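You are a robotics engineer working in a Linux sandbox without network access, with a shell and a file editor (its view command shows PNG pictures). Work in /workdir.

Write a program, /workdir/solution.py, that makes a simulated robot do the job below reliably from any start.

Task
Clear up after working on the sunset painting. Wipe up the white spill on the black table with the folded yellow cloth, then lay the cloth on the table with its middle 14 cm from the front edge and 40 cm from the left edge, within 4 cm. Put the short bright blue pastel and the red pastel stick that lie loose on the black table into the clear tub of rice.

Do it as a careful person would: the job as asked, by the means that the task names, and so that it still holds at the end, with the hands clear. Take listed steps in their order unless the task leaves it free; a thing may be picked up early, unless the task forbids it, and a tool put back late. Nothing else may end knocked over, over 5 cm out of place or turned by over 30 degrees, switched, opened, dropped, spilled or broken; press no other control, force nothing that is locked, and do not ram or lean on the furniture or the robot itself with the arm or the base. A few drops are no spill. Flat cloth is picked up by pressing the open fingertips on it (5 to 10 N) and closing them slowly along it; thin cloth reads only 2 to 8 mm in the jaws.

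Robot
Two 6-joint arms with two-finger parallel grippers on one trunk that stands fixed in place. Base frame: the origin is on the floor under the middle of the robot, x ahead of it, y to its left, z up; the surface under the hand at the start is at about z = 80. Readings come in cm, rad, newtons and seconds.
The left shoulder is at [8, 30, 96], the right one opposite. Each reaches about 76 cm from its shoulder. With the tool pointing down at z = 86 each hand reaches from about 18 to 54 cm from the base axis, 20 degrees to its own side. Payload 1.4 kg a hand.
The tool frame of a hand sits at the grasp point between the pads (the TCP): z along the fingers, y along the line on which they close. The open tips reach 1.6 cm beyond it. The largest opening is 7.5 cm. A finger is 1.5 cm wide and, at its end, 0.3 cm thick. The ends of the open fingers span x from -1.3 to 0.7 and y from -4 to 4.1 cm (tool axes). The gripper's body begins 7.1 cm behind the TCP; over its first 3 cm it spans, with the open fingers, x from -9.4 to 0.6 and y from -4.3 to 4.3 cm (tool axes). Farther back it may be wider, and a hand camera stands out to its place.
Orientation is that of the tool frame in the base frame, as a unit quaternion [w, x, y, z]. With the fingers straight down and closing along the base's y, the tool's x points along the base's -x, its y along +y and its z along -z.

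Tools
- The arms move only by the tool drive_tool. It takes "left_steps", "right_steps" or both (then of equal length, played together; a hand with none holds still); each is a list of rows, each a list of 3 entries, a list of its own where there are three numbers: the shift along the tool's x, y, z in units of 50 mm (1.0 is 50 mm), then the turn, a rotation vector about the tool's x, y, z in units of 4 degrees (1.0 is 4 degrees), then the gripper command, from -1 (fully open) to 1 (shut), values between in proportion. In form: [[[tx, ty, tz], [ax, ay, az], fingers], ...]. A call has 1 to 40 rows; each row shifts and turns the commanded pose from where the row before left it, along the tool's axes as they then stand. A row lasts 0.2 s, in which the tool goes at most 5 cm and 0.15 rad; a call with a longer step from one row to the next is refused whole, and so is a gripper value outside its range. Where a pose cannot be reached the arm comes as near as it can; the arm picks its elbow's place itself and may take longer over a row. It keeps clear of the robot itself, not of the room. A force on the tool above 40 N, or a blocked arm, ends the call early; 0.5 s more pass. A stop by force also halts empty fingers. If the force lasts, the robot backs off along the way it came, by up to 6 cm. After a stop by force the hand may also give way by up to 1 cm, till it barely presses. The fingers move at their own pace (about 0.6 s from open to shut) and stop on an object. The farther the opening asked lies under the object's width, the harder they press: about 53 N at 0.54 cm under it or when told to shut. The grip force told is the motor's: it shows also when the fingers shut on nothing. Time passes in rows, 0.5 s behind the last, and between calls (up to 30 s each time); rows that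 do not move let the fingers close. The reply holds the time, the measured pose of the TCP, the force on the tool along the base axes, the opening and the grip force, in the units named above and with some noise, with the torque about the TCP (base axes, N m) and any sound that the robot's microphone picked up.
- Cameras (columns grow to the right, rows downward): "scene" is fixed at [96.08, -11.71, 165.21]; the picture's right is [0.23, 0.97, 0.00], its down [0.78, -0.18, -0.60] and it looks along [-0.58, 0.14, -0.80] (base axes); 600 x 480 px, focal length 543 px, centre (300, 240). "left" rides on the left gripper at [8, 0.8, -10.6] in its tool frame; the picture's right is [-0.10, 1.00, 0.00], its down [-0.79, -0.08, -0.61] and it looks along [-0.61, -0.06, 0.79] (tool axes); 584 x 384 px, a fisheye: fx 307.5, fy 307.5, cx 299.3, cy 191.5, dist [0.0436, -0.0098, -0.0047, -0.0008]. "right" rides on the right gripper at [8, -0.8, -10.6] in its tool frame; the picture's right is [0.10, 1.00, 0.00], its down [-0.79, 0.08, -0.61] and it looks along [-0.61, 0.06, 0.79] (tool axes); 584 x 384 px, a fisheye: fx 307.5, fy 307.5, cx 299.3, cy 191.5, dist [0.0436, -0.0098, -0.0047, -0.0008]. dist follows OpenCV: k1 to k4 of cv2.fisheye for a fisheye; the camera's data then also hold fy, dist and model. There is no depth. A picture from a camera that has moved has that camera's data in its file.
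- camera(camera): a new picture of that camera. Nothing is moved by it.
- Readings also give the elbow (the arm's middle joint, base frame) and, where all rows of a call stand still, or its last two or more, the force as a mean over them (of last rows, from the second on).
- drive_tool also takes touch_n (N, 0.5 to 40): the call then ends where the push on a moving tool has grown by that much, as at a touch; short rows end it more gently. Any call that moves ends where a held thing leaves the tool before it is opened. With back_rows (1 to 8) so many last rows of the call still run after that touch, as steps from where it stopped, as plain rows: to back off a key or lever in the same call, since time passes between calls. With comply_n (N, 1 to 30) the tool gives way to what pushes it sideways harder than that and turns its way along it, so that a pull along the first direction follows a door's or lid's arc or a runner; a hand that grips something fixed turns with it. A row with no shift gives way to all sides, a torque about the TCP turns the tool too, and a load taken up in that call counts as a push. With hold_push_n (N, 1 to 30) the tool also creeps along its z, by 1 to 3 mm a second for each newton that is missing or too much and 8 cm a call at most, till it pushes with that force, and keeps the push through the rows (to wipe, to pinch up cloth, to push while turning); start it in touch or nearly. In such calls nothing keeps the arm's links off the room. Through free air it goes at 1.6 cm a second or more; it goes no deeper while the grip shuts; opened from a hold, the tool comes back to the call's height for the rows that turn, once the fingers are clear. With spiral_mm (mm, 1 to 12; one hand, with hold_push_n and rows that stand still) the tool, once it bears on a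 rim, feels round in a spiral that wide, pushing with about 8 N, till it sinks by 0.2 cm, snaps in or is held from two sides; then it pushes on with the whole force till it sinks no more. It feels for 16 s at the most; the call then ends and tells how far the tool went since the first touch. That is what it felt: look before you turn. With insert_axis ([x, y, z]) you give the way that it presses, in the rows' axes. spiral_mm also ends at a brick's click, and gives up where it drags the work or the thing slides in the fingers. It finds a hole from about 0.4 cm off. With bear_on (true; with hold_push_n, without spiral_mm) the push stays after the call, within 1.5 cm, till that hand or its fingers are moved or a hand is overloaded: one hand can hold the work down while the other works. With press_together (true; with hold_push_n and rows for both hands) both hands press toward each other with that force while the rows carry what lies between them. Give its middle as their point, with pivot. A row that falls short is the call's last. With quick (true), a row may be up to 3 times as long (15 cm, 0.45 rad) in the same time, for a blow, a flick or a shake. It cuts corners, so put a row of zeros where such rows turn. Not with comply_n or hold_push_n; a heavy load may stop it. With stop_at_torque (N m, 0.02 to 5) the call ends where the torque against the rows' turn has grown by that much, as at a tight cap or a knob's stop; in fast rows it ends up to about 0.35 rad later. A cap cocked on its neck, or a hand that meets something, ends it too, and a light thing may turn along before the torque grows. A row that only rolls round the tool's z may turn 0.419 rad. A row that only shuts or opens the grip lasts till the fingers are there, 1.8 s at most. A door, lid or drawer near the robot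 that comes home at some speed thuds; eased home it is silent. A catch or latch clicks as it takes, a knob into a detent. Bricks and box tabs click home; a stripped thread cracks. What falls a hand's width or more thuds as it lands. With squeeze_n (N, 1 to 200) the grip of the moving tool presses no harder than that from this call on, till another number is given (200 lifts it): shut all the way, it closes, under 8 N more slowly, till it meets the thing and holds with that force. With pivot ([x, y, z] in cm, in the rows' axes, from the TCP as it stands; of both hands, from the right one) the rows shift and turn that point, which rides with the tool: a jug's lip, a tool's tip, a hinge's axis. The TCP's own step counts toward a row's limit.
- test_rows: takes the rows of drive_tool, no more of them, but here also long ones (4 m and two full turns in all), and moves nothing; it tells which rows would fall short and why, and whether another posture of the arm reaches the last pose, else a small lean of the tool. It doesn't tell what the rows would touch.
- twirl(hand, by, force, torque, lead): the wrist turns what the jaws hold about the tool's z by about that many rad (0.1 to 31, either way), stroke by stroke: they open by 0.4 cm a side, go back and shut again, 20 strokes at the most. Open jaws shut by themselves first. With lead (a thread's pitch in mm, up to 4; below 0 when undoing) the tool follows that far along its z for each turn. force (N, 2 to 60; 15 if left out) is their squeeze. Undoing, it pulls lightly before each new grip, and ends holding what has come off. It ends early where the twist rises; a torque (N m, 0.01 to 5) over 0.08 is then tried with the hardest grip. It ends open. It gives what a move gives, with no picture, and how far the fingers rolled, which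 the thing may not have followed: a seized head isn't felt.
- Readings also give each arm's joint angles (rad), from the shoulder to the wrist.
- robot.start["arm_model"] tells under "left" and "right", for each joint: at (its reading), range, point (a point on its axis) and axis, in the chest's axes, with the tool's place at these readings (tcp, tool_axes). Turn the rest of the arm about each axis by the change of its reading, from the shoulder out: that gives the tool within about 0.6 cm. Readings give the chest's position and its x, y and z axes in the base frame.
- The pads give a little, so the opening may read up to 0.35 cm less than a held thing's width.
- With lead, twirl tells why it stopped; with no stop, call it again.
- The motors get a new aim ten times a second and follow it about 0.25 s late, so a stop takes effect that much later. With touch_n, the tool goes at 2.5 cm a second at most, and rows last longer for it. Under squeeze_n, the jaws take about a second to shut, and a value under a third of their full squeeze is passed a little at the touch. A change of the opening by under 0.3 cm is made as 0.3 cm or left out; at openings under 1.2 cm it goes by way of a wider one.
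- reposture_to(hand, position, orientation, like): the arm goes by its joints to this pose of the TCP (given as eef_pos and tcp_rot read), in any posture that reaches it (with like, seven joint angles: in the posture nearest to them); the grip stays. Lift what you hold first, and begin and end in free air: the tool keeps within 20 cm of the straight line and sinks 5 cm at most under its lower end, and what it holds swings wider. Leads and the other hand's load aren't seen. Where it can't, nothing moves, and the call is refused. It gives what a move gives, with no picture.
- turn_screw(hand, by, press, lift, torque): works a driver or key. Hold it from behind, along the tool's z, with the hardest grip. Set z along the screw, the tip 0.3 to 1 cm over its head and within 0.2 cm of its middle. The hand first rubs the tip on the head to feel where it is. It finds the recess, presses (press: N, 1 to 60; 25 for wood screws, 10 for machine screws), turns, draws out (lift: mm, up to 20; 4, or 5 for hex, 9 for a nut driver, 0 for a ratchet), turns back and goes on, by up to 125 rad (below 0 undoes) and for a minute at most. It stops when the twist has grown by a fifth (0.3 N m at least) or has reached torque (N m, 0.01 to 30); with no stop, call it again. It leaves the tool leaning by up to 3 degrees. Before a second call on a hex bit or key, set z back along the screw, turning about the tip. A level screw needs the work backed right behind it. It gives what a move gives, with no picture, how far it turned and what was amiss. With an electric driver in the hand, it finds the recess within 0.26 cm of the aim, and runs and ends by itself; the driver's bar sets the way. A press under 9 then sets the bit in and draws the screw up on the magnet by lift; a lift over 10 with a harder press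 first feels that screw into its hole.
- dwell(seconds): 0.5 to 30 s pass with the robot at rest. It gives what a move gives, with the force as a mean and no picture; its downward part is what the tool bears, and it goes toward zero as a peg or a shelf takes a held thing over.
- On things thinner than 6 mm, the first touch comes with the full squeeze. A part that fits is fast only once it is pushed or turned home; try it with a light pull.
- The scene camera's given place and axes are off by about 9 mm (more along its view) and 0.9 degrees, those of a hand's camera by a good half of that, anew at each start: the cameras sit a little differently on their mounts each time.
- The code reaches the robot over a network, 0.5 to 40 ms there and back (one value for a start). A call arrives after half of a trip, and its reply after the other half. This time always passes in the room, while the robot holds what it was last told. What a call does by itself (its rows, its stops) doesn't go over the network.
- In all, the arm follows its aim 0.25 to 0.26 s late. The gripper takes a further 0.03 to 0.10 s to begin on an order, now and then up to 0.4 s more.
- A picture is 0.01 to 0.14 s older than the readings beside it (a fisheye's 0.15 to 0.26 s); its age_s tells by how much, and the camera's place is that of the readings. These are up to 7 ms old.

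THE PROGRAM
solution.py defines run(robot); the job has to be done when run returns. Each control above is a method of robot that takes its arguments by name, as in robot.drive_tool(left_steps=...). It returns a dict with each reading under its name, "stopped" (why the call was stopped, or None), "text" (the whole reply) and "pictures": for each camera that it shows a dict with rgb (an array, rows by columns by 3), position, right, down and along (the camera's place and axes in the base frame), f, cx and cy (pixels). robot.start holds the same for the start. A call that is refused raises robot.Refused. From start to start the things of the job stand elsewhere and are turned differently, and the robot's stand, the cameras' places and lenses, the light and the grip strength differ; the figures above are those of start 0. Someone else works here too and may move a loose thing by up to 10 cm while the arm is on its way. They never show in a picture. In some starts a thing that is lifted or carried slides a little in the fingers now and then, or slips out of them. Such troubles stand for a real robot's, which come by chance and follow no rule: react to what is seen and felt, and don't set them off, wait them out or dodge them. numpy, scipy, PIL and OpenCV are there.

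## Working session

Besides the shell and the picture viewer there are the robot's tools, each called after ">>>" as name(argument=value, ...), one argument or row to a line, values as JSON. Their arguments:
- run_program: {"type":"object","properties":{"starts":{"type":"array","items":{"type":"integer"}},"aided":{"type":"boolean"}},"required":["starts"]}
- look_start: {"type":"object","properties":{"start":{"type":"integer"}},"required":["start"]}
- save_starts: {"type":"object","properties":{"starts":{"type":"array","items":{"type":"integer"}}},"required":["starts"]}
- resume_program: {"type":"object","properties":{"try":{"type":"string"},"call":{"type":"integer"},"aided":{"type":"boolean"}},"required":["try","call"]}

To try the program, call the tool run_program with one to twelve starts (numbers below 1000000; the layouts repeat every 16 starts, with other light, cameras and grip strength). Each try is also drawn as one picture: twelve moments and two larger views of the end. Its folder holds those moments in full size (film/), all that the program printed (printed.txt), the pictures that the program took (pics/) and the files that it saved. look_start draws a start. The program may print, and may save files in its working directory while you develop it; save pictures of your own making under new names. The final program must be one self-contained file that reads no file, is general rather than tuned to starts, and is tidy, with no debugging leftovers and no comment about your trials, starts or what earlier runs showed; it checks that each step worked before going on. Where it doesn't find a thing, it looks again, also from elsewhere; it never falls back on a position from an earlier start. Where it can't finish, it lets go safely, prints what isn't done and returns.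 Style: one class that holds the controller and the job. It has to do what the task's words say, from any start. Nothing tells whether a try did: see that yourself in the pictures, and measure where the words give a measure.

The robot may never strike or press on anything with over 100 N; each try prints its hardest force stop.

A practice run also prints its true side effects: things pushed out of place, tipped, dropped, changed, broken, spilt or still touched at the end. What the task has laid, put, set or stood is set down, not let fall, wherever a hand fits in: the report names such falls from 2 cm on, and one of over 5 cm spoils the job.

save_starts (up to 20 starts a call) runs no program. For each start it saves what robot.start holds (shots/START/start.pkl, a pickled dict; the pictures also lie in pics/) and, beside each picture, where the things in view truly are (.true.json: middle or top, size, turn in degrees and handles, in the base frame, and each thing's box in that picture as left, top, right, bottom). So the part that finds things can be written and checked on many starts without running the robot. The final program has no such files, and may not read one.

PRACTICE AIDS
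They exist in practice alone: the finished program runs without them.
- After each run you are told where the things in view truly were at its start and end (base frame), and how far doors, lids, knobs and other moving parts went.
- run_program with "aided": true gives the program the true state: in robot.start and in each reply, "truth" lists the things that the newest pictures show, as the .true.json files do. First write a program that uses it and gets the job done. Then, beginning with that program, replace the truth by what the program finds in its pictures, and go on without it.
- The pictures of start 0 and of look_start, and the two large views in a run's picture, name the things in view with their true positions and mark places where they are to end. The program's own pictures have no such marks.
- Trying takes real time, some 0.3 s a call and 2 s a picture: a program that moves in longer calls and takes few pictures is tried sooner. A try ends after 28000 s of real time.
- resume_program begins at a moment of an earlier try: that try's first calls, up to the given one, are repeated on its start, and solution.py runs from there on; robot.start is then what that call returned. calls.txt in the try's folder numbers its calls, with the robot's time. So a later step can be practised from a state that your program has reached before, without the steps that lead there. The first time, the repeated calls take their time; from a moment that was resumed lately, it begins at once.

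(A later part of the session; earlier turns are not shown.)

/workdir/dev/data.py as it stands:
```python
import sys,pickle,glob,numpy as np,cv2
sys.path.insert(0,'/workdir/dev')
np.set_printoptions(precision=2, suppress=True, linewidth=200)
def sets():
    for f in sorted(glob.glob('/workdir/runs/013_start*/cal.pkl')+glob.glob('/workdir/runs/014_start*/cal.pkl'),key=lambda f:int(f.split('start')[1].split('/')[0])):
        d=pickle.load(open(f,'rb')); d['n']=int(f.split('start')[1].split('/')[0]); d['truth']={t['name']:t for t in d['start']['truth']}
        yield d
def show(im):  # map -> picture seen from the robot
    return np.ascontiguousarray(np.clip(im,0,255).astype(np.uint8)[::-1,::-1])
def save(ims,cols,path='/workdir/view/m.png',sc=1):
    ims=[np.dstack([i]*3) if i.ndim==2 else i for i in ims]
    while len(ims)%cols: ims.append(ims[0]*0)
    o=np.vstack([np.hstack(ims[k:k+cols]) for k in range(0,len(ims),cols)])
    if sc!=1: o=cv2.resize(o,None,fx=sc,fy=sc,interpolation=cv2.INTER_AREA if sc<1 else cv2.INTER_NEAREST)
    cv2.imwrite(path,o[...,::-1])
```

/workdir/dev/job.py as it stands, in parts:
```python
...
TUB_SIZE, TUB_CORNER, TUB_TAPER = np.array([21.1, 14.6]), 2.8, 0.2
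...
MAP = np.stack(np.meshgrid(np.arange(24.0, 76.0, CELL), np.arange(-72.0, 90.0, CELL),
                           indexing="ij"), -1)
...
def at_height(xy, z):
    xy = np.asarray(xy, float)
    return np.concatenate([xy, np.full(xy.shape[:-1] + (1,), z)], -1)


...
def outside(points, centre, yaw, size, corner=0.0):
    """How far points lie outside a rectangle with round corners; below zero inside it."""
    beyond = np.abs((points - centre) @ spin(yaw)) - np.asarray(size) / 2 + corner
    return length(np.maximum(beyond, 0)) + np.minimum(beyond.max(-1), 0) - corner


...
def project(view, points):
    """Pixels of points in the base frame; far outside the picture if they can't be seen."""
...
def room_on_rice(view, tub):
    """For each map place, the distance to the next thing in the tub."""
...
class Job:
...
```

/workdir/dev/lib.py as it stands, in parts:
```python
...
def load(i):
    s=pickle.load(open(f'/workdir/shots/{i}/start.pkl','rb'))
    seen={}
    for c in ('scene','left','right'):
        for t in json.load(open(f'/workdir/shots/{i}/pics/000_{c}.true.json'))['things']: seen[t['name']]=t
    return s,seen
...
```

```bash
cd /workdir; cut -c1-170 runs/015_start0/log.txt
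```

```text
33 46s measure_table front 38.1 angle 0.0 goal [52.1 34.3]
33 46s detect cloth scene [48.6 29.4] 3 | true ([48.8, 29.3, 81.0], -176.0, 0)
33 46s detect tub scene [ 47.4 -30.3] 159 | true ([47.4, -30.0, 82.6], -21.0, 0)
33 46s detect spill scene [55.   3.5] 0 | true 
33 46s detect blue scene [ 40.5 -12.6] 80 | true ([40.7, -12.4, 80.6], -100.0, 0)
33 46s detect red scene [ 53.3 -11.7] 172 | true ([53.5, -11.7, 80.6], 172.0, 0)
33 46s attempt the whole job True {} cpu 10.5
35 54s detect cloth left [48.6 29.4] 3 | true ([48.8, 29.3, 81.0], -176.0, 0)
37 56s detect tub scene [ 47.4 -30.3] 159 | true ([47.4, -30.0, 82.6], -21.0, 0)
37 56s detect blue scene [ 40.5 -12.5] 80 | true ([40.7, -12.4, 80.6], -100.0, 0)
37 56s detect red scene [ 53.3 -11.7] 172 | true ([53.5, -11.7, 80.6], 172.0, 0)
43 70s detect cloth left [49.5 21.9] 9 | true ([50.1, 21.6, 81.0], -172.0, 0)
49 82s detect cloth left [50.7 16.5] 15 | true ([51.2, 15.8, 81.0], -167.0, 0)
55 94s detect cloth left [51.6 11.4] 21 | true ([52.1, 11.0, 81.0], -163.0, 0)
61 105s detect cloth left [52.8  8.1] 21 | true ([53.1, 7.6, 81.0], -162.0, 0)
67 115s detect cloth left [53.1  6.3] 18 | true ([53.3, 6.0, 81.0], -162.0, 0)
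73 124s detect cloth left [53.1  5.7] 21 | true ([53.4, 5.2, 81.0], -161.0, 0)
79 134s detect cloth left [53.1  5.1] 21 | true ([53.3, 4.5, 81.0], -161.0, 0)
86 151s detect cloth left [53.4 11.4] 18 | true ([53.7, 11.2, 81.0], -162.0, 0)
92 163s detect cloth left [51.9 17.7] 15 | true ([52.3, 17.6, 81.0], -165.0, 0)
98 174s detect cloth left [51.9 21.9] 12 | true ([52.3, 21.7, 81.0], -168.0, 0)
100 176s residue None
100 176s attempt wiping up the spill True {} cpu 4.3
102 178s detect cloth left [51.9 22.2] 12 | true ([52.3, 21.7, 81.0], -168.0, 0)
108 190s detect cloth left [51.6 29.7] 12 | true ([52.1, 29.3, 81.0], -169.0, 0)
114 200s detect cloth left [51.9 31.5] 9 | true ([52.3, 31.2, 81.0], -171.0, 0)
120 210s detect cloth left [51.9 32.7] 9 | true ([52.5, 32.5, 81.0], -172.0, 0)
126 220s detect cloth left [52.2 33.6] 9 | true ([52.6, 33.2, 81.0], -173.0, 0)
126 220s attempt laying the cloth at its place True {}
129 224s detect tub right [ 47.4 -30.3] 159 | true ([47.4, -30.0, 82.6], -21.0, 0)
131 227s detect blue right [ 40.7 -12.6] 80 | true ([40.7, -12.4, 80.6], -100.0, 0)
131 227s plan_grasp right blue [79.5 -0.   0. ]
131 227s plan_grasp right blue [79.5 -0.   0. ]
134 231s detect blue right [ 40.6 -12.5] 80 | true ([40.7, -12.4, 80.6], -100.0, 0)
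142 239s touch_down level 80.14 lowest 78.50 tcp [ 40.6 -12.7  81.8] F [1.9, 0.0, 4.9]
143 243s grip right 0.0 -> 1.33 10.8 ([40.1, -12.3, 80.6], -99.0, 0) ([53.5, -11.7, 80.6], 172.0, 0)
145 245s pick_up right blue True ([45.2, -12.1, 83.9], -100.0, 15)
145 245s plan_release blue [ 42.  -25.6] [-53.    0.1   0.5]
148 252s detect tub right NONE | true ([47.4, -30.0, 82.6], -21.0, 0)
150 256s detect tub right [ 47.4 -30.3] 159 | true ([47.4, -30.0, 82.6], -21.0, 0)
161 268s touch_down level 80.74 lowest 80.69 tcp [ 42.3 -25.4  82.4] F [0.2, -0.3, 3.9]
162 270s grip right 2.3 -> 2.33 0.0 ([42.3, -25.4, 81.5], 134.0, 5) ([53.5, -11.7, 80.6], 172.0, 0)
165 275s detect tub right [ 47.4 -30.6] 159 | true ([47.4, -30.0, 82.6], -21.0, 0)
165 275s attempt putting away the blue pastel True {} cpu 4.2
167 277s detect tub right [ 47.4 -30.6] 159 | true ([47.4, -30.0, 82.6], -21.0, 0)
169 280s detect red right [ 53.6 -11.8] 173 | true ([53.5, -11.7, 80.6], 172.0, 0)
169 280s plan_grasp right red [-7.4 10.   0. ]
169 280s plan_grasp right red [-7.4 10.   0. ]
172 283s detect red right [ 53.5 -12. ] 172 | true ([53.5, -11.7, 80.6], 172.0, 0)
181 292s touch_down level 80.02 lowest 78.50 tcp [ 53.2 -12.1  81.7] F [2.1, 1.9, 3.0]
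182 296s grip right 0.0 -> 1.37 9.8 ([42.2, -25.5, 81.5], 137.0, 4) ([53.5, -11.7, 80.6], 173.0, 0)
184 298s pick_up right red True ([53.1, -11.8, 82.6], 173.0, 1)
184 298s plan_release red [ 46.9 -28.3] [ 4.7 10.1  0.1]
187 303s detect tub right [ 47.4 -30.3] 159 | true ([47.4, -30.0, 82.6], -21.0, 0)
195 311s touch_down level 81.36 lowest 80.57 tcp [ 46.6 -28.3  83.1] F [1.2, 0.3, 4.7]
196 313s grip right 2.3 -> 2.26 0.1 ([42.2, -25.5, 81.5], 137.0, 4) ([46.7, -28.0, 81.9], -175.0, 3)
200 317s detect tub right [ 47.4 -30.3] 159 | true ([47.4, -30.0, 82.6], -21.0, 0)
200 317s attempt putting away the red pastel True {} cpu 3.5
202 320s detect tub scene [ 47.1 -30. ] 159 | true ([47.4, -30.0, 82.6], -21.0, 0)
202 320s detect blue scene NONE | true ([42.2, -25.5, 81.5], 137.0, 3)
202 320s detect red scene NONE | true ([46.7, -28.0, 81.9], -175.0, 3)
204 323s detect cloth left [52.2 33.6] 6 | true ([52.6, 33.2, 81.0], -173.0, 0)
204 323s attempt laying the cloth at its place True {}
END {'cloth': ([52.6, 33.2, 81.0], -173.0, 0), 'tub': ([47.4, -30.0, 82.6], -21.0, 0), 'blue': ([42.2, -25.5, 81.5], 137.0, 3), 'red': ([46.7, -28.0, 81.9], -175.0, 4)}
```

View /workdir/runs/015_start0/film.png

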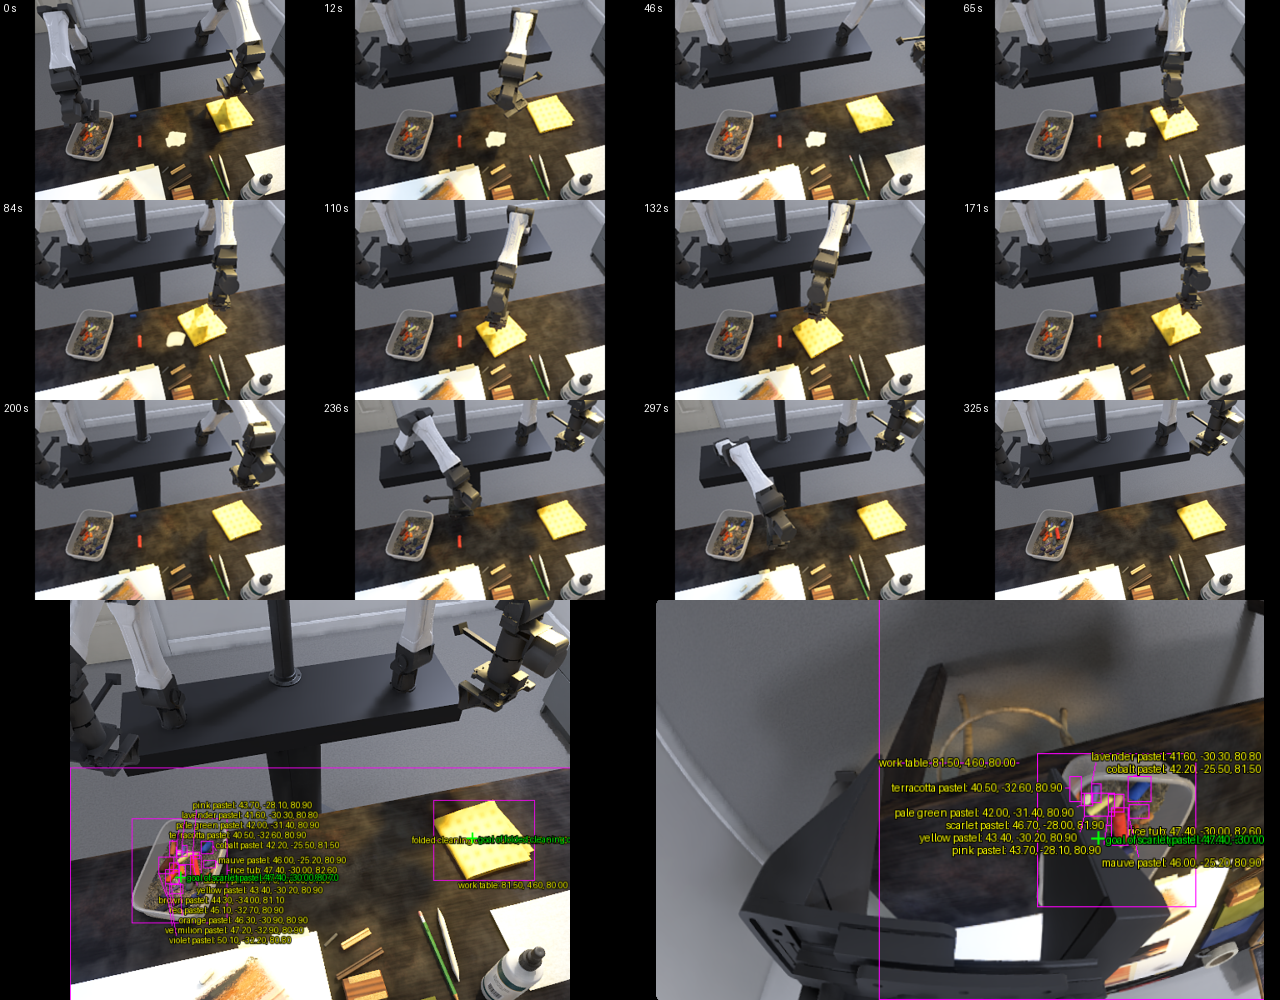

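```bash
cd /workdir/dev; cat > t7.py <<'EOF'
from data import *
from job import *
def loadrun(p):
    d=pickle.load(open(f'/workdir/runs/{p}/views.pkl','rb'))
    class P: start=d['start']
    j=Job(P()); j.error=d['error']; j.front=d['front']; j.inward=d['inward']; j.strip=d['strip']; j.goal=d['goal']
    return j,{n:(v,s) for n,v,s in d['views']},d
if __name__=='__main__':
    j,V,d=loadrun('015_start0'); print(list(V))
    ims=[np.clip(V[n][0]['rgb']*1.3,0,255).astype(np.uint8) for n in (33,148,187,129,200,134)]
    v=V[33][0]
    for p in project(v,np.array([[x,73,80] for x in range(38,80,3)],float)): cv2.circle(ims[0],tuple(p.astype(int)),1,(255,0,0),-1)
    v,s=V[129]; tub=(np.array([47.4,-30.3]),np.radians(159)); room=room_on_rice(v,tub)
    m=(room<0)&(outside(MAP,*tub,TUB_SIZE,TUB_CORNER)<0)
    for p in project(v,at_height(MAP[m][::3],80.9)): cv2.circle(ims[3],tuple(p.astype(int)),0,(0,255,0),-1)
    save(ims,3)
EOF
python3 t7.py
```

```text
[5, 7, 9, 11, 13, 15, 17, 20, 22, 24, 26, 28, 30, 33, 35, 37, 43, 49, 55, 61, 67, 73, 79, 86, 92, 98, 100, 102, 108, 114, 120, 126, 129, 131, 134, 148, 150, 165, 167, 169, 172, 187, 200, 202, 204]
```

View /workdir/view/m.png

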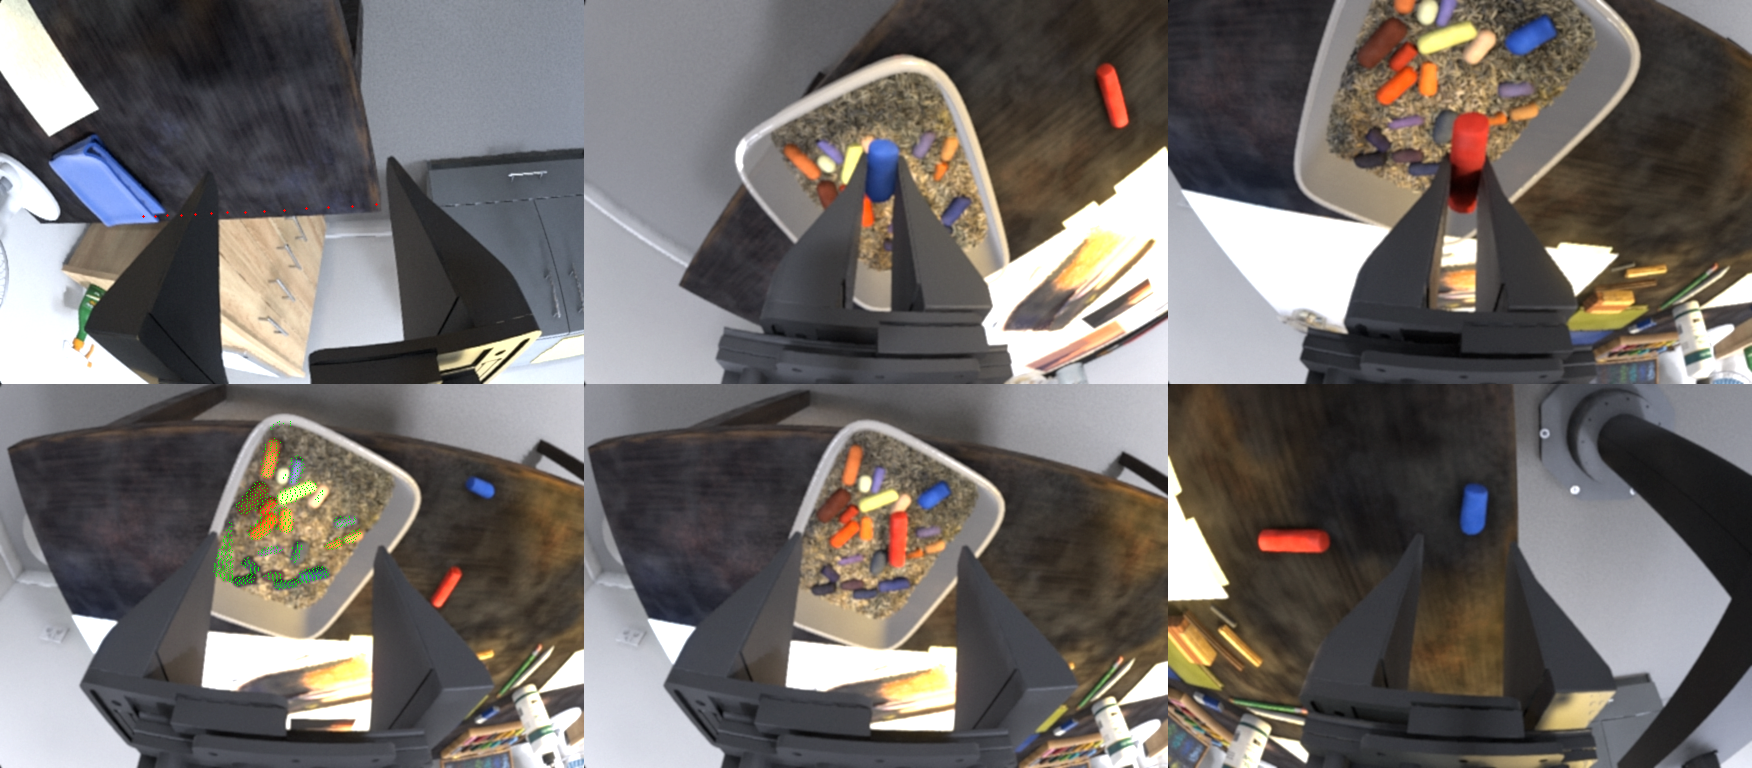

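```bash
cd /workdir; wc dev/job.py; cat dev/job.py
```

```text
 1023  5633 48688 dev/job.py
"""Wipes up the spill, lays the cloth at its place and puts the two loose pastels into the tub.

The arms' readings are calibrated against the wood grain that all cameras see. The left hand
presses on the cloth and slides it stroke by stroke; the right hand carries the pastels.
Lengths are in cm and angles in rad, in the base frame, unless a name says otherwise.
"""
from itertools import product

import cv2
import numpy as np
from scipy.optimize import least_squares
from scipy.spatial.transform import Rotation

HANDS = ("left", "right")
SIDE = {"left": 1.0, "right": -1.0}
OTHER = {"left": "right", "right": "left"}
JOINTS = [0, 1, 3, 4, 5, 6]         # the third joint of the readings doesn't move
UP = np.array([0.0, 0.0, 1.0])
DOWNWARD = np.diag([-1.0, 1.0, -1.0])
MAX_GAP = 7.5
TIP = 1.6                           # the fingertips' reach beyond the TCP

TABLE_Z = 80.0
WORK_DEPTH = 31.0                   # the strip behind the front edge in which the job's things lie
GOAL_FROM_FRONT, GOAL_FROM_LEFT = 14.0, 40.0
CLOTH_SIZE, CLOTH_TOP = np.array([16.4, 16.4]), TABLE_Z + 2.0
TUB_SIZE, TUB_CORNER, TUB_TAPER = np.array([21.1, 14.6]), 2.8, 0.2
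RIM_Z, RICE_Z = TABLE_Z + 5.3, TABLE_Z + 0.4
PASTEL_LENGTH, PASTEL_WIDTH = {"blue": 2.9, "red": 5.4}, 1.4
PICK_GAP, RELEASE_GAP, SQUEEZE_N = 4.0, 2.3, 14
CARRY_Z = RIM_Z + 3.2               # of the fingertips
STROKE_LEAN, STROKE_REACH = np.radians(28), 58.0

# Top-down map of the table within reach: rows run along x, columns along y.
CELL = 0.15
MAP = np.stack(np.meshgrid(np.arange(24.0, 76.0, CELL), np.arange(-72.0, 90.0, CELL),
                           indexing="ij"), -1)


# ---- Geometry ----

def turn(vector):
    return Rotation.from_rotvec(vector).as_matrix()


def turn_vector(matrix):
    return Rotation.from_matrix(matrix).as_rotvec()


def heading(angle):
    return np.array([np.cos(angle), np.sin(angle)])


def spin(angle):
    return turn(UP * angle)[:2, :2]


def wrap(angle, period=2 * np.pi):
    return (angle + period / 2) % period - period / 2


def length(vectors):
    return np.linalg.norm(vectors, axis=-1)


def at_height(xy, z):
    xy = np.asarray(xy, float)
    return np.concatenate([xy, np.full(xy.shape[:-1] + (1,), z)], -1)


def attitude(yaw, lean=0.0, side_lean=0.0):
    """Tool axes: fingers down, closing across the heading yaw, tips leaning toward it."""
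    return turn(UP * yaw) @ turn([0, -lean, 0]) @ turn([side_lean, 0, 0]) @ DOWNWARD


def outside(points, centre, yaw, size, corner=0.0):
    """How far points lie outside a rectangle with round corners; below zero inside it."""
    beyond = np.abs((points - centre) @ spin(yaw)) - np.asarray(size) / 2 + corner
    return length(np.maximum(beyond, 0)) + np.minimum(beyond.max(-1), 0) - corner


def finger(side, gap, heights):
    """Points on the edges of a finger at these heights over its tip, in the tool's axes."""
    return np.array([[x, side * (gap / 2 + y), TIP - h] for h in heights
                     for x in (0.7, -1.1 - 0.72 * h) for y in (0, 0.3 + 0.26 * h)])


def tcp_over(xy, z, axes, gap):
    """The TCP that puts the fingertips around xy, their lowest edge at the level z."""
    tips = np.vstack([finger(side, gap, [0]) for side in (-1, 1)]) @ axes.T
    return at_height(xy - tips.mean(0)[:2], z - tips[:, 2].min())


def gripper_outline(gap):
    """Points on the fingers, the gripper's body and its camera, in the tool's axes."""
    fingers = [finger(side, gap, np.arange(0, 8.5, 0.7)) for side in (-1, 1)]
    body = list(product((0.6, -4.4, -9.4), (-5, 0, 5), [-7.1]))
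    return np.vstack(fingers + [body, [[9, 0, -9]]])


# ---- Pictures ----

def blur(image, sigma):
    return cv2.GaussianBlur(image, (0, 0), sigma)


def disc(diameter):
    return cv2.getStructuringElement(cv2.MORPH_ELLIPSE, (int(diameter / CELL) | 1,) * 2)


def project(view, points):
    """Pixels of points in the base frame; far outside the picture if they can't be seen."""
    x, y, z = np.moveaxis((points - view["position"]) @ view["axes"], -1, 0)
    radius = np.maximum(np.hypot(x, y), 1e-9)
    angle = np.arctan2(radius, z)
    if view.get("model") == "fisheye":
        scale = angle * np.polyval([*view["dist"][::-1], 1], angle ** 2) / radius
    else:
        scale = 1 / np.maximum(z, 1e-6)
    pixels = np.stack([view["f"] * x * scale + view["cx"],
                       view.get("fy", view["f"]) * y * scale + view["cy"]], -1)
    return np.where(angle[..., None] < 1.3, pixels, -1e4)


def meet_table(position, axes, rays):
    """Where rays, given in a camera's axes, meet the table, as x and y."""
    rays = rays @ axes.T
    return position[:2] + rays[..., :2] * ((TABLE_Z - position[2]) / rays[..., 2:])


def top_down(view, z=TABLE_Z):
    """The picture laid onto the map at the level z, and where it shows that level."""
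    u, v = np.moveaxis(project(view, at_height(MAP, z)).astype(np.float32), -1, 0)
    image = cv2.remap(view["rgb"], u, v, cv2.INTER_LINEAR, borderMode=cv2.BORDER_REPLICATE)
    return image.astype(np.float32), cv2.remap(view["clear"], u, v, cv2.INTER_NEAREST) > 0


def blobs(mask):
    """The map places of each connected part of a mask."""
    count, labels = cv2.connectedComponents(mask.astype(np.uint8))
    places, labels = MAP[mask], labels[mask]
    return [places[labels == label] for label in range(1, count)]


def fit_outline(evidence, allowed, size, corner, weight, period):
    """Score, centre and yaw of the rectangle that fits best, weighing by distance from its edge."""
    evidence = blur(evidence.astype(np.float32), 1)[::2, ::2]
    span = np.arange(-48, 49) * 2 * CELL
    offsets = np.stack(np.meshgrid(span, span, indexing="ij"), -1)
    best = -np.inf, None, None
    for yaw in np.arange(0, period, np.radians(3)):
        kernel = weight(outside(offsets, 0, yaw, size, corner)).astype(np.float32)
        score = cv2.filter2D(evidence, -1, kernel / kernel.clip(0).sum(),
                             borderType=cv2.BORDER_CONSTANT)
        score[~allowed[::2, ::2]] = -np.inf
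        i, j = np.unravel_index(score.argmax(), score.shape)
        if score[i, j] > best[0]:
            best = score[i, j], MAP[2 * i, 2 * j], yaw
    return best


def wood_grain(view, reach):
    """The bare table's texture on the map at an even contrast, and where there is any."""
    image, shown = top_down(view)
    grey = image.mean(-1)
    near = length(at_height(MAP, TABLE_Z) - view["position"]) < reach
    bare = (shown & near & (grey < 110)).astype(np.uint8)
    bare = cv2.erode(bare, np.ones((5, 5), np.uint8)).astype(np.float32)
    level = np.log(grey + 8) * bare
    fine, coarse = (blur(level, s) / (blur(bare, s) + 1e-4) for s in (0.9, 4))
    grain = (fine - coarse) * bare
    grain /= np.sqrt(blur(grain ** 2, 5) / (blur(bare, 5) + 1e-3) + 1e-4)
    return np.clip(grain, -2, 2), bare


def match_grain(grain, bare, reference, search, half=18):
    """Pairs of map places at which patches of one grain image recur in the reference."""
    pad = int(search / CELL)
    padded = np.pad(reference, pad)
    pairs = []
    for i, j in product(*(range(half, count - half, half) for count in grain.shape)):
        if bare[i - half:i + half, j - half:j + half].mean() < 0.7:
            continue
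        patch = grain[i - half:i + half, j - half:j + half]
        window = padded[i - half:i + half + 2 * pad, j - half:j + half + 2 * pad]
        score = cv2.matchTemplate(window, patch, cv2.TM_CCORR) / ((patch ** 2).sum() + 1e-6)
        _, best, _, (v, u) = cv2.minMaxLoc(score)
        if best < 0.3 or not (0 < u < 2 * pad and 0 < v < 2 * pad):
            continue
        before = np.array([score[u - 1, v], score[u, v - 1]])
        after = np.array([score[u + 1, v], score[u, v + 1]])
        peak = [u, v] + 0.5 * (before - after) / (before + after - 2 * best - 1e-9)
        pairs.append([MAP[i, j], MAP[i, j] + (peak - pad) * CELL])
    return np.array(pairs).reshape(-1, 2, 2)


def common_rays(view, scene, reference):
    """Rays of a hand camera and of the scene camera that meet on the same spots of wood."""
    position, axes = view["position"], view["axes"]
    for search in (8.0, 1.5, 0.8):
        trial = {**view, "position": position, "axes": axes}
        pairs = match_grain(*wood_grain(trial, 42), reference, search)
        if len(pairs) >= 10 and search > 2:
            _, agree = cv2.estimateAffine2D(pairs[:, 0].copy(), pairs[:, 1].copy(),
                                            ransacReprojThreshold=0.6, maxIters=4000)
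            pairs = pairs[agree.ravel() > 0]
        if len(pairs) < 8:
            return None
        rays = (at_height(pairs[:, 0], TABLE_Z) - position) @ axes

        def misfit(change):
            spots = meet_table(position + change[3:], turn(change[:3]) @ axes, rays)
            return np.r_[(spots - pairs[:, 1]).ravel() / 0.08, change[:3] / 0.07, change[3:] / 3]

        fit = least_squares(misfit, np.zeros(6), loss="cauchy")
        position, axes = position + fit.x[3:], turn(fit.x[:3]) @ axes
    good = length(fit.fun[:-6].reshape(-1, 2)) < 2.5
    if good.sum() < 15:
        return None
    return rays[good], (at_height(pairs[good, 1], TABLE_Z) - scene["position"]) @ scene["axes"]


def table_edge(views, region, angles):
    """The straight step down in brightness onto the table: its inward angle and its offset."""
    inward = heading(np.mean(angles))
    cells = np.rint(inward * 3).astype(int)
    evidence = np.zeros(MAP.shape[:2])
    for view in views:
        image, shown = top_down(view)
        level = np.log(blur(image.mean(-1), 1) + 15)
        step = np.roll(level, cells, (0, 1)) - np.roll(level, -cells, (0, 1))
        # From far outside an edge the table's dark side would pass for its top.
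        from_above = (MAP - view["position"][:2]) @ inward < 0.3 * (view["position"][2] - TABLE_Z)
        shown = cv2.erode(shown.astype(np.uint8), disc(1.8)) > 0
        evidence += np.tanh(step / 0.5) * (shown & from_above)
    places, evidence = MAP[region], evidence[region]
    best = 5.0, None
    for angle in angles:
        offsets = places @ heading(angle)
        bins = np.rint((offsets - offsets.min()) / CELL).astype(int)
        support = np.convolve(np.bincount(bins, evidence) * CELL, [0.25, 0.5, 0.25], "same")
        if support.max() > best[0]:
            best = support.max(), (angle, offsets.min() + support.argmax() * CELL)
    return best[1]


def pastel_colour(image, colour):
    red, green, blue = np.moveaxis(blur(image, 0.7), -1, 0)
    if colour == "blue":
        return (blue > red + 30) & (blue > 1.6 * red) & (blue > 1.25 * green)
    return (red > green + 45) & (red > 1.5 * green) & (red - green > 2.5 * (green - blue))


def room_on_rice(view, tub):
    """For each map place, the distance to the next thing in the tub."""
    image, shown = top_down(view, RICE_Z + 0.5)
    floor = outside(MAP, *tub, TUB_SIZE, TUB_CORNER) < -1.3
    red, green, blue = np.moveaxis(np.log(blur(image, 1.6) + 10), -1, 0)
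    looks = np.stack([(red - green) / 0.2, (blue - green) / 0.17, (red + green + blue) / 2.1], -1)
    unlike_rice = length(looks - np.median(looks[floor & shown], axis=0)) > 1
    taken = cv2.morphologyEx((floor & unlike_rice).astype(np.uint8), cv2.MORPH_OPEN, disc(0.5))
    free = (taken == 0) & (shown | ~floor)
    return CELL * (cv2.distanceTransform(free.astype(np.uint8), cv2.DIST_L2, 5)
                   - cv2.distanceTransform((~free).astype(np.uint8), cv2.DIST_L2, 5))


def on_map(values, places):
    cells = np.rint((places - MAP[0, 0]) / CELL).astype(int).clip(0, np.array(values.shape) - 1)
    return values[cells[..., 0], cells[..., 1]]


class Job:
    def __init__(self, robot):
        self.robot = robot
        self.state = dict(robot.start)
        self.arm = {hand: self.read_arm(hand) for hand in HANDS}
        self.aim = {hand: self.read_pose(hand) for hand in HANDS}
        self.gap = {hand: MAX_GAP for hand in HANDS}
        self.mount = {hand: self.read_mount(hand) for hand in HANDS}
        # Errors of each arm: joint offsets, base shift, the camera's turn and shift on its mount.
        self.error = {hand: np.zeros(15) for hand in HANDS}
        self.scene_error = np.zeros(6)
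        self.inward = self.front = self.strip = self.goal = None
        self.seen = {}              # centre and yaw of each thing, as last seen
        self.press_depth = 1.5      # how far under the cloth's top the pressing fingers aim
        self.table_level = TABLE_Z  # where the fingertips last felt the table
        self.undone = {}

    # ---- Kinematics ----

    def read_arm(self, hand):
        model, chest = self.state["arm_model"][hand], np.array(self.state["chest position"])
        axis = np.array(model["axis"], float)[JOINTS]
        return {"at": np.array(model["at"])[JOINTS],
                "range": np.array(model["range"])[JOINTS],
                "point": np.array(model["point"])[JOINTS] + chest,
                "axis": axis / length(axis)[:, None],
                "tcp": np.array(model["tcp"]) + chest,
                "axes": Rotation.from_matrix(np.array(model["tool_axes"]).T).as_matrix()}

    def read_mount(self, hand):
        view = self.read_view(self.state["pictures"][hand])
        tcp, axes = self.forward(hand, self.joints(hand))
        return axes.T @ (view["position"] - tcp), axes.T @ view["axes"]

    def read_pose(self, hand):
        w, x, y, z = self.state[hand + "_tcp_rot"]
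        return (np.array(self.state[hand + "_eef_pos"], float),
                Rotation.from_quat([x, y, z, w]).as_matrix())

    def joints(self, hand):
        return np.array(self.state[hand + "_joint angles"], float)[JOINTS]

    def forward(self, hand, joints, error=np.zeros(15)):
        """The tool's pose at these joint readings: as read, or with the arm's errors, as it is."""
        arm = self.arm[hand]
        turns = turn(arm["axis"] * (joints + error[:6] - arm["at"])[:, None])
        tcp, axes = arm["tcp"], arm["axes"]
        for point, rotation in zip(arm["point"][::-1], turns[::-1]):
            tcp, axes = point + rotation @ (tcp - point), rotation @ axes
        return tcp + error[6:9], axes

    def pose(self, hand):
        return self.forward(hand, self.joints(hand), self.error[hand])

    def inverse(self, hand, tcp, axes):
        """Joint readings that bring the tool truly to this pose, and by how much they miss."""
        def miss(joints):
            place, rotation = self.forward(hand, joints, self.error[hand])
            return np.r_[place - tcp, 20 * turn_vector(rotation @ axes.T)]

        arm = self.arm[hand]
        low, high = arm["range"][:, 0] + 0.05, arm["range"][:, 1] - 0.05
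        low[2] = 0.45               # the elbow stays bent
        bearing = self.bearing(hand, tcp)
        roll = wrap(np.arctan2(-axes[0, 1], axes[1, 1]) - bearing)
        guess = [bearing * arm["axis"][0, 2], 0.8, 1.2, 1.0, 1.57, roll * arm["axis"][5, 2]]
        fit = least_squares(miss, np.clip(guess, low + 0.01, high - 0.01), bounds=(low, high),
< truncated lines 341-725 >
...")
            if distance > 3 and length(self.seen["cloth"][0] - centre) < 0.6:
                self.press_depth = min(self.press_depth + 0.5, 3.0)
        raise RuntimeError("the cloth doesn't follow the hand")

    def off_cloth(self, places, centres):
        """How far places lie from the cloth, as it is turned now, at any of these centres."""
        yaw = self.seen["cloth"][1]
        return np.min([outside(places, centre, yaw, CLOTH_SIZE) for centre in centres], axis=0)

    def residue(self, spill):
        """The middle of what is left of the spill, or None if the table is clean there."""
        self.gap["left"] = MAX_GAP
        image, shown = top_down(self.watch("left", spill + 2 * heading(self.bearing("left", spill))))
        region = (shown & (length(MAP - spill) < 8)
                  & (self.off_cloth(MAP, [self.seen["cloth"][0]]) > 2))
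        level = blur(image.min(-1), 1)
        pale = region & (level > 1.5 * np.percentile(level[region], 25) + 30)
        for colour in PASTEL_LENGTH:
            pale &= cv2.dilate(pastel_colour(image, colour).astype(np.uint8), disc(1.5)) == 0
        return MAP[pale].mean(0) if pale.sum() * CELL ** 2 > 0.3 else None

    def wipe(self):
        if "spill" not in self.seen:
            self.find("spill", "left")
        spill = dirt = self.seen["spill"][0]
        leftward = spin(np.pi / 2) @ self.inward
        for _ in range(4):
            self.find("cloth", "left")
            centre, yaw = self.seen["cloth"]
            # The cloth covers the dirt from the near side; a corner first reaches farther.
            diagonal = abs(np.sin(2 * yaw))
            target = dirt - self.inward * (2 + diagonal / 2) + leftward * (1 - diagonal) / 2
            if self.clear_way(np.linspace(centre, target, 8)):
                self.find("cloth", "left")
            self.slide_cloth(target, 1.5)
            centre = self.seen["cloth"][0]
            self.press_along([centre + leftward * y for y in (-1.5, 5, -2, 5, -2, 10)])
            self.find("cloth", "left")
            self.slide_cloth(spill + 21 * leftward - 3.5 * self.inward, 3.5)
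            dirt = self.residue(spill)
            if dirt is None:
                return
        raise RuntimeError("some of it stays on the table")

    def lay_cloth(self):
        if self.goal is None:
            raise RuntimeError("the table's left edge can't be found")
        self.find("cloth", "left")
        self.slide_cloth(self.goal, 1.2)

    # ---- The pastels ----

    def tub_clearance(self, points, within):
        """The least distance of each set of points from the tub's wall, on its inside or outside."""
        below = RIM_Z - points[..., 2]
        out = self.off_tub(points[..., :2]) + TUB_TAPER * below.clip(0)
        return np.maximum(-out - 0.7 if within else out, -below).min(-1)

    def plan_grasp(self, hand, colour):
        """The most upright attitude in which the hand reaches round the pastel, or None."""
        centre, yaw = self.seen[colour]
        outline = gripper_outline(PICK_GAP)
        options = []
        for flip, skew, lean, side_lean in product((0, 180), (0, -15, 15), range(-20, 41, 10),
                                                   range(-20, 21, 10)):
            tool_yaw = yaw + np.radians(flip + skew)
            roll = abs(np.degrees(wrap(tool_yaw - self.bearing(hand, centre))))
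            if roll > 112:
                continue
            axes = attitude(tool_yaw, *np.radians([lean, side_lean]))
            tcp = tcp_over(centre, TABLE_Z, axes, PICK_GAP)
            points = tcp + outline @ axes.T
            low = points[points[:, 2] < TABLE_Z + 1.5, :2]
            room = [self.tub_clearance(points, within=False)]
            room += [outside(low, *self.seen[other], (PASTEL_LENGTH[other], PASTEL_WIDTH)).min()
                     for other in PASTEL_LENGTH if other != colour and other in self.seen]
            cost = (1.2 * abs(skew) + lean ** 2 / 30 + 2 * abs(side_lean) + roll / 10
                    + 50 * max(0.8 - min(room), 0))
            options.append((cost, tcp, axes))
        spare = at_height(heading(self.bearing(hand, centre)), 2)
        for _, tcp, axes in sorted(options, key=lambda option: option[0]):
            if self.reaches(hand, tcp + spare, axes):
                return axes
        return None

    def pick_up(self, hand, colour):
        """Takes the pastel off the table; False if the fingers don't hold it then."""
        self.park(OTHER[hand])
        for _ in range(4):
            centre, yaw = self.seen[colour]
            axes = self.plan_grasp(hand, colour)
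            if axes is None:
                return False
            self.gap[hand] = PICK_GAP
            above = tcp_over(centre, TABLE_Z, axes, PICK_GAP)
            self.move(hand, above - (CARRY_Z - TABLE_Z) * axes[:, 2] / -axes[2, 2], axes)
            self.move(hand, above - 3.5 * axes[:, 2] + UP, axes, step=1.5, rest=2)
            if not self.detect(colour, [self.look(hand)]):
                return False
            moved, turned = self.seen[colour][0] - centre, wrap(self.seen[colour][1] - yaw, np.pi)
            if length(moved) < 1.5 and abs(turned) < 0.2:
                break
            self.rise(hand, CARRY_Z)
        else:
            return False
        above = tcp_over(self.seen[colour][0], TABLE_Z + 2.0, axes, PICK_GAP)
        self.move(hand, above, axes, step=1.5)
        self.settle(hand, above)
        self.nudge(hand, (TABLE_Z + 1.0 - self.tip_level(hand)) * UP)
        self.touch_down(hand, TABLE_Z - 1.5)
        self.table_level = self.tip_level(hand)
        self.grip(hand, 0.0, squeeze_n=SQUEEZE_N)
        if not self.holds(hand) or self.state[hand + "_finger_gap"] > PASTEL_WIDTH + 0.8:
            self.grip(hand, PICK_GAP)
            return False
        # From the table's edge it is first brought in over the table.
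        tcp, axes = self.pose(hand)
        inland = self.inward * max(7 - self.depth(tcp[:2]), 0)
        inland *= self.off_tub(tcp[:2] + inland) > 8
        return self.carry(hand, colour, [(tcp + 2.5 * UP, axes), (tcp + at_height(inland, 3), axes)])

    def carry(self, hand, colour, poses):
        """Moves through the poses; False if that was cut short or the pastel was lost."""
        for tcp, axes in poses:
            if not (self.move(hand, tcp, axes, step=2.0) and self.holds(hand)):
                self.seen[colour] = self.pose(hand)[0][:2], self.seen[colour][1]
                self.let_go(hand)
                return False
        return True

    def set_down(self, hand, colour, place, z, axes):
        """Lowers the held pastel from above onto the level z, and lets go of it there."""
        tcp = tcp_over(place, z + 2.2, axes, 0)
        if not self.carry(hand, colour, [(tcp, axes)]):
            return
        self.settle(hand, tcp)
        level = z + self.table_level - TABLE_Z
        self.nudge(hand, (level + 1.3 - self.tip_level(hand)) * UP)
        self.touch_down(hand, level + 0.15)
        self.grip(hand, RELEASE_GAP)
        self.seen[colour] = place, np.arctan2(axes[1, 0], axes[0, 0])
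        self.rise(hand, CARRY_Z)

    def let_go(self, hand):
        """Sets down where it is whatever the hand may hold, and lifts the open hand clear."""
        if self.gap[hand] == 0:
            self.grip(hand, 0.0)
        if self.holds(hand):
            self.touch_down(hand, self.table_level)
            self.grip(hand, RELEASE_GAP)
        self.rise(hand, CARRY_Z)
        self.gap[hand] = MAX_GAP

    def set_aside(self, hand, colour, cloth_path):
        """Moves the pastel to free table in the right hand's reach, off the cloth's path."""
        if not self.pick_up(hand, colour):
            return
        tcp, axes = self.pose(hand)
        places = MAP[::4, ::4].reshape(-1, 2)
        margins = [self.off_tub(places) - 7, self.depth(places) - 7, 19 - self.depth(places),
                   self.off_cloth(places, cloth_path) - 6.5]
        margins += [47 - length(self.from_shoulder(side, places)) for side in {hand, "right"}]
        margins += [length(places - self.seen[other][0]) - 7
                    for other in PASTEL_LENGTH if other != colour and other in self.seen]
        merit = np.min(margins, axis=0).clip(max=0) - 0.02 * length(places - tcp[:2])
        place = places[merit.argmax()]
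        turned = turn(UP * (self.bearing(hand, place) - self.bearing(hand, tcp))) @ axes
        if self.carry(hand, colour, [(tcp + 1.5 * UP, axes),
                                     (tcp_over(place, TABLE_Z + 4, turned, 0), turned)]):
            self.set_down(hand, colour, place, TABLE_Z, turned)

    def hand_for(self, colour):
        for hand in ("right", "left"):
            if self.plan_grasp(hand, colour) is not None:
                return hand
        raise RuntimeError(f"the {colour} pastel is out of reach")

    def clear_way(self, cloth_path):
        """Moves aside the pastels that the cloth would run into; True if there were any."""
        def in_the_way(colour):
            return (colour in self.seen and self.off_cloth(self.seen[colour][0], cloth_path)
                    < PASTEL_LENGTH[colour] / 2 + 1.5)

        self.detect("tub", [view := self.overview()])
        blocking = [colour for colour in PASTEL_LENGTH
                    if self.detect(colour, [view]) and in_the_way(colour)]
        for colour in blocking:
            for _ in range(3):
                self.gap["right"] = MAX_GAP
                self.find(colour, "right")
                if not in_the_way(colour):
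                    break
                self.set_aside(self.hand_for(colour), colour, cloth_path)
        return bool(blocking)

    def plan_release(self, colour, room):
        """The place and attitude with most room for pastel and fingers, among the tub's things."""
        held = self.pose("right")[1]
        places = MAP[::3, ::3][self.off_tub(MAP[::3, ::3]) < -2]
        outline = gripper_outline(RELEASE_GAP)
        stick = np.array(list(product(np.linspace(-0.5, 0.5, 7) * PASTEL_LENGTH[colour],
                                      (-PASTEL_WIDTH / 2, PASTEL_WIDTH / 2))))
        options = []
        for swing, tilt in product(range(-180, 180, 12), (0, -10, 10, 20)):
            axes = turn(UP * np.radians(swing)) @ held @ turn([0, -np.radians(tilt), 0])
            yaw = np.arctan2(-axes[0, 1], axes[1, 1])
            points = tcp_over(np.zeros(2), RICE_Z, axes, 0) + outline @ axes.T
            ends = at_height(stick @ spin(yaw).T, RICE_Z + 0.7)
            points = at_height(places, 0)[:, None] + np.vstack([points[points[:, 2] < RIM_Z + 1], ends])
            free = on_map(room, points[:, points[0, :, 2] < RICE_Z + 1.3, :2]).min(-1)
            roll = np.abs(wrap(yaw - self.bearing("right", places)))
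            merit = (free.clip(max=1.0) + 3 * self.tub_clearance(points, within=True).clip(max=0.6)
                     - abs(tilt) / 50 - roll / 20 - 10 * (roll > 1.95))
            for index in np.argsort(-merit)[:40:8]:
                options.append((merit[index], places[index], axes))
        for _, place, axes in sorted(options, key=lambda option: -option[0]):
            if self.reaches("right", tcp_over(place, CARRY_Z, axes, 0), axes):
                return place, axes
        return None

    def put_in_tub(self, colour, room):
        """Carries the held pastel over the tub, follows the tub if it was moved, and sets it down."""
        centre, yaw = self.seen["tub"]
        tcp, axes = self.pose("right")
        poses = [(tcp + (CARRY_Z - self.tip_level("right")) * UP, axes)]
        for _ in range(3):
            plan = self.plan_release(colour, room)
            if plan is None:
                break
            place, axes = plan
            if not self.carry("right", colour, poses + [(tcp_over(place, CARRY_Z, axes, 0), axes)]):
                return
            poses = []
            centre, yaw = self.seen["tub"]
            if not self.detect("tub", [self.look("right")]):
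                self.find("tub", "right")
            moved, turned = self.seen["tub"][0] - centre, wrap(self.seen["tub"][1] - yaw, np.pi)
            if length(moved) < 1.2 and abs(turned) < 0.12:
                if self.carry("right", colour, [(tcp_over(place, CARRY_Z, axes, 0), axes)]):
                    self.set_down("right", colour, place, RICE_Z, axes)
                return
            room = on_map(room, centre + (MAP - centre - moved) @ spin(turned))
        self.let_go("right")

    def stow(self, colour):
        """Brings the pastel into the tub, till the tub shows that much more of its colour."""
        before = None
        for _ in range(6):
            self.gap["right"] = MAX_GAP
            view = self.find("tub", "right")
            image, shown = top_down(view, RICE_Z + 0.7)
            amount = (pastel_colour(image, colour) & shown & (self.off_tub(MAP) < 0)).sum() * CELL ** 2
            before = amount if before is None else before
            if amount > before + 0.4 * PASTEL_LENGTH[colour] * PASTEL_WIDTH:
                del self.seen[colour]
                return
            room = room_on_rice(view, self.seen["tub"])
            self.find(colour, "right")
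            if self.hand_for(colour) == "left":
                self.set_aside("left", colour, [self.seen["cloth"][0]])
            elif self.pick_up("right", colour):
                self.put_in_tub(colour, room)
        raise RuntimeError("it didn't get into the tub")

    # ---- The job ----

    def attempt(self, task, step, *arguments):
        try:
            step(*arguments)
        except (RuntimeError, self.robot.Refused) as trouble:
            self.undone[task] = trouble
            for hand in HANDS:
                self.let_go(hand)
            return False
        self.undone.pop(task, None)
        return True

    def run(self):
        if self.attempt("the whole job", self.survey):
            self.attempt("wiping up the spill", self.wipe)
            self.attempt("laying the cloth at its place", self.lay_cloth)
            for colour in PASTEL_LENGTH:
                self.attempt(f"putting away the {colour} pastel", self.stow, colour)
            # Things may have been moved meanwhile, so all is looked over once more.
            self.detect("tub", [view := self.overview()])
            for colour in PASTEL_LENGTH:
                if self.detect(colour, [view]):
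                    self.attempt(f"putting away the {colour} pastel", self.stow, colour)
            self.attempt("laying the cloth at its place", self.lay_cloth)
        for hand in HANDS:
            self.gap[hand] = MAX_GAP
            self.park(hand)
        for task, trouble in self.undone.items():
            print(f"Not done: {task}: {trouble}.")
        if not self.undone:
            print("The spill is wiped up, the cloth lies at its place and both pastels are in the tub.")


def run(robot):
    Job(robot).run()
```

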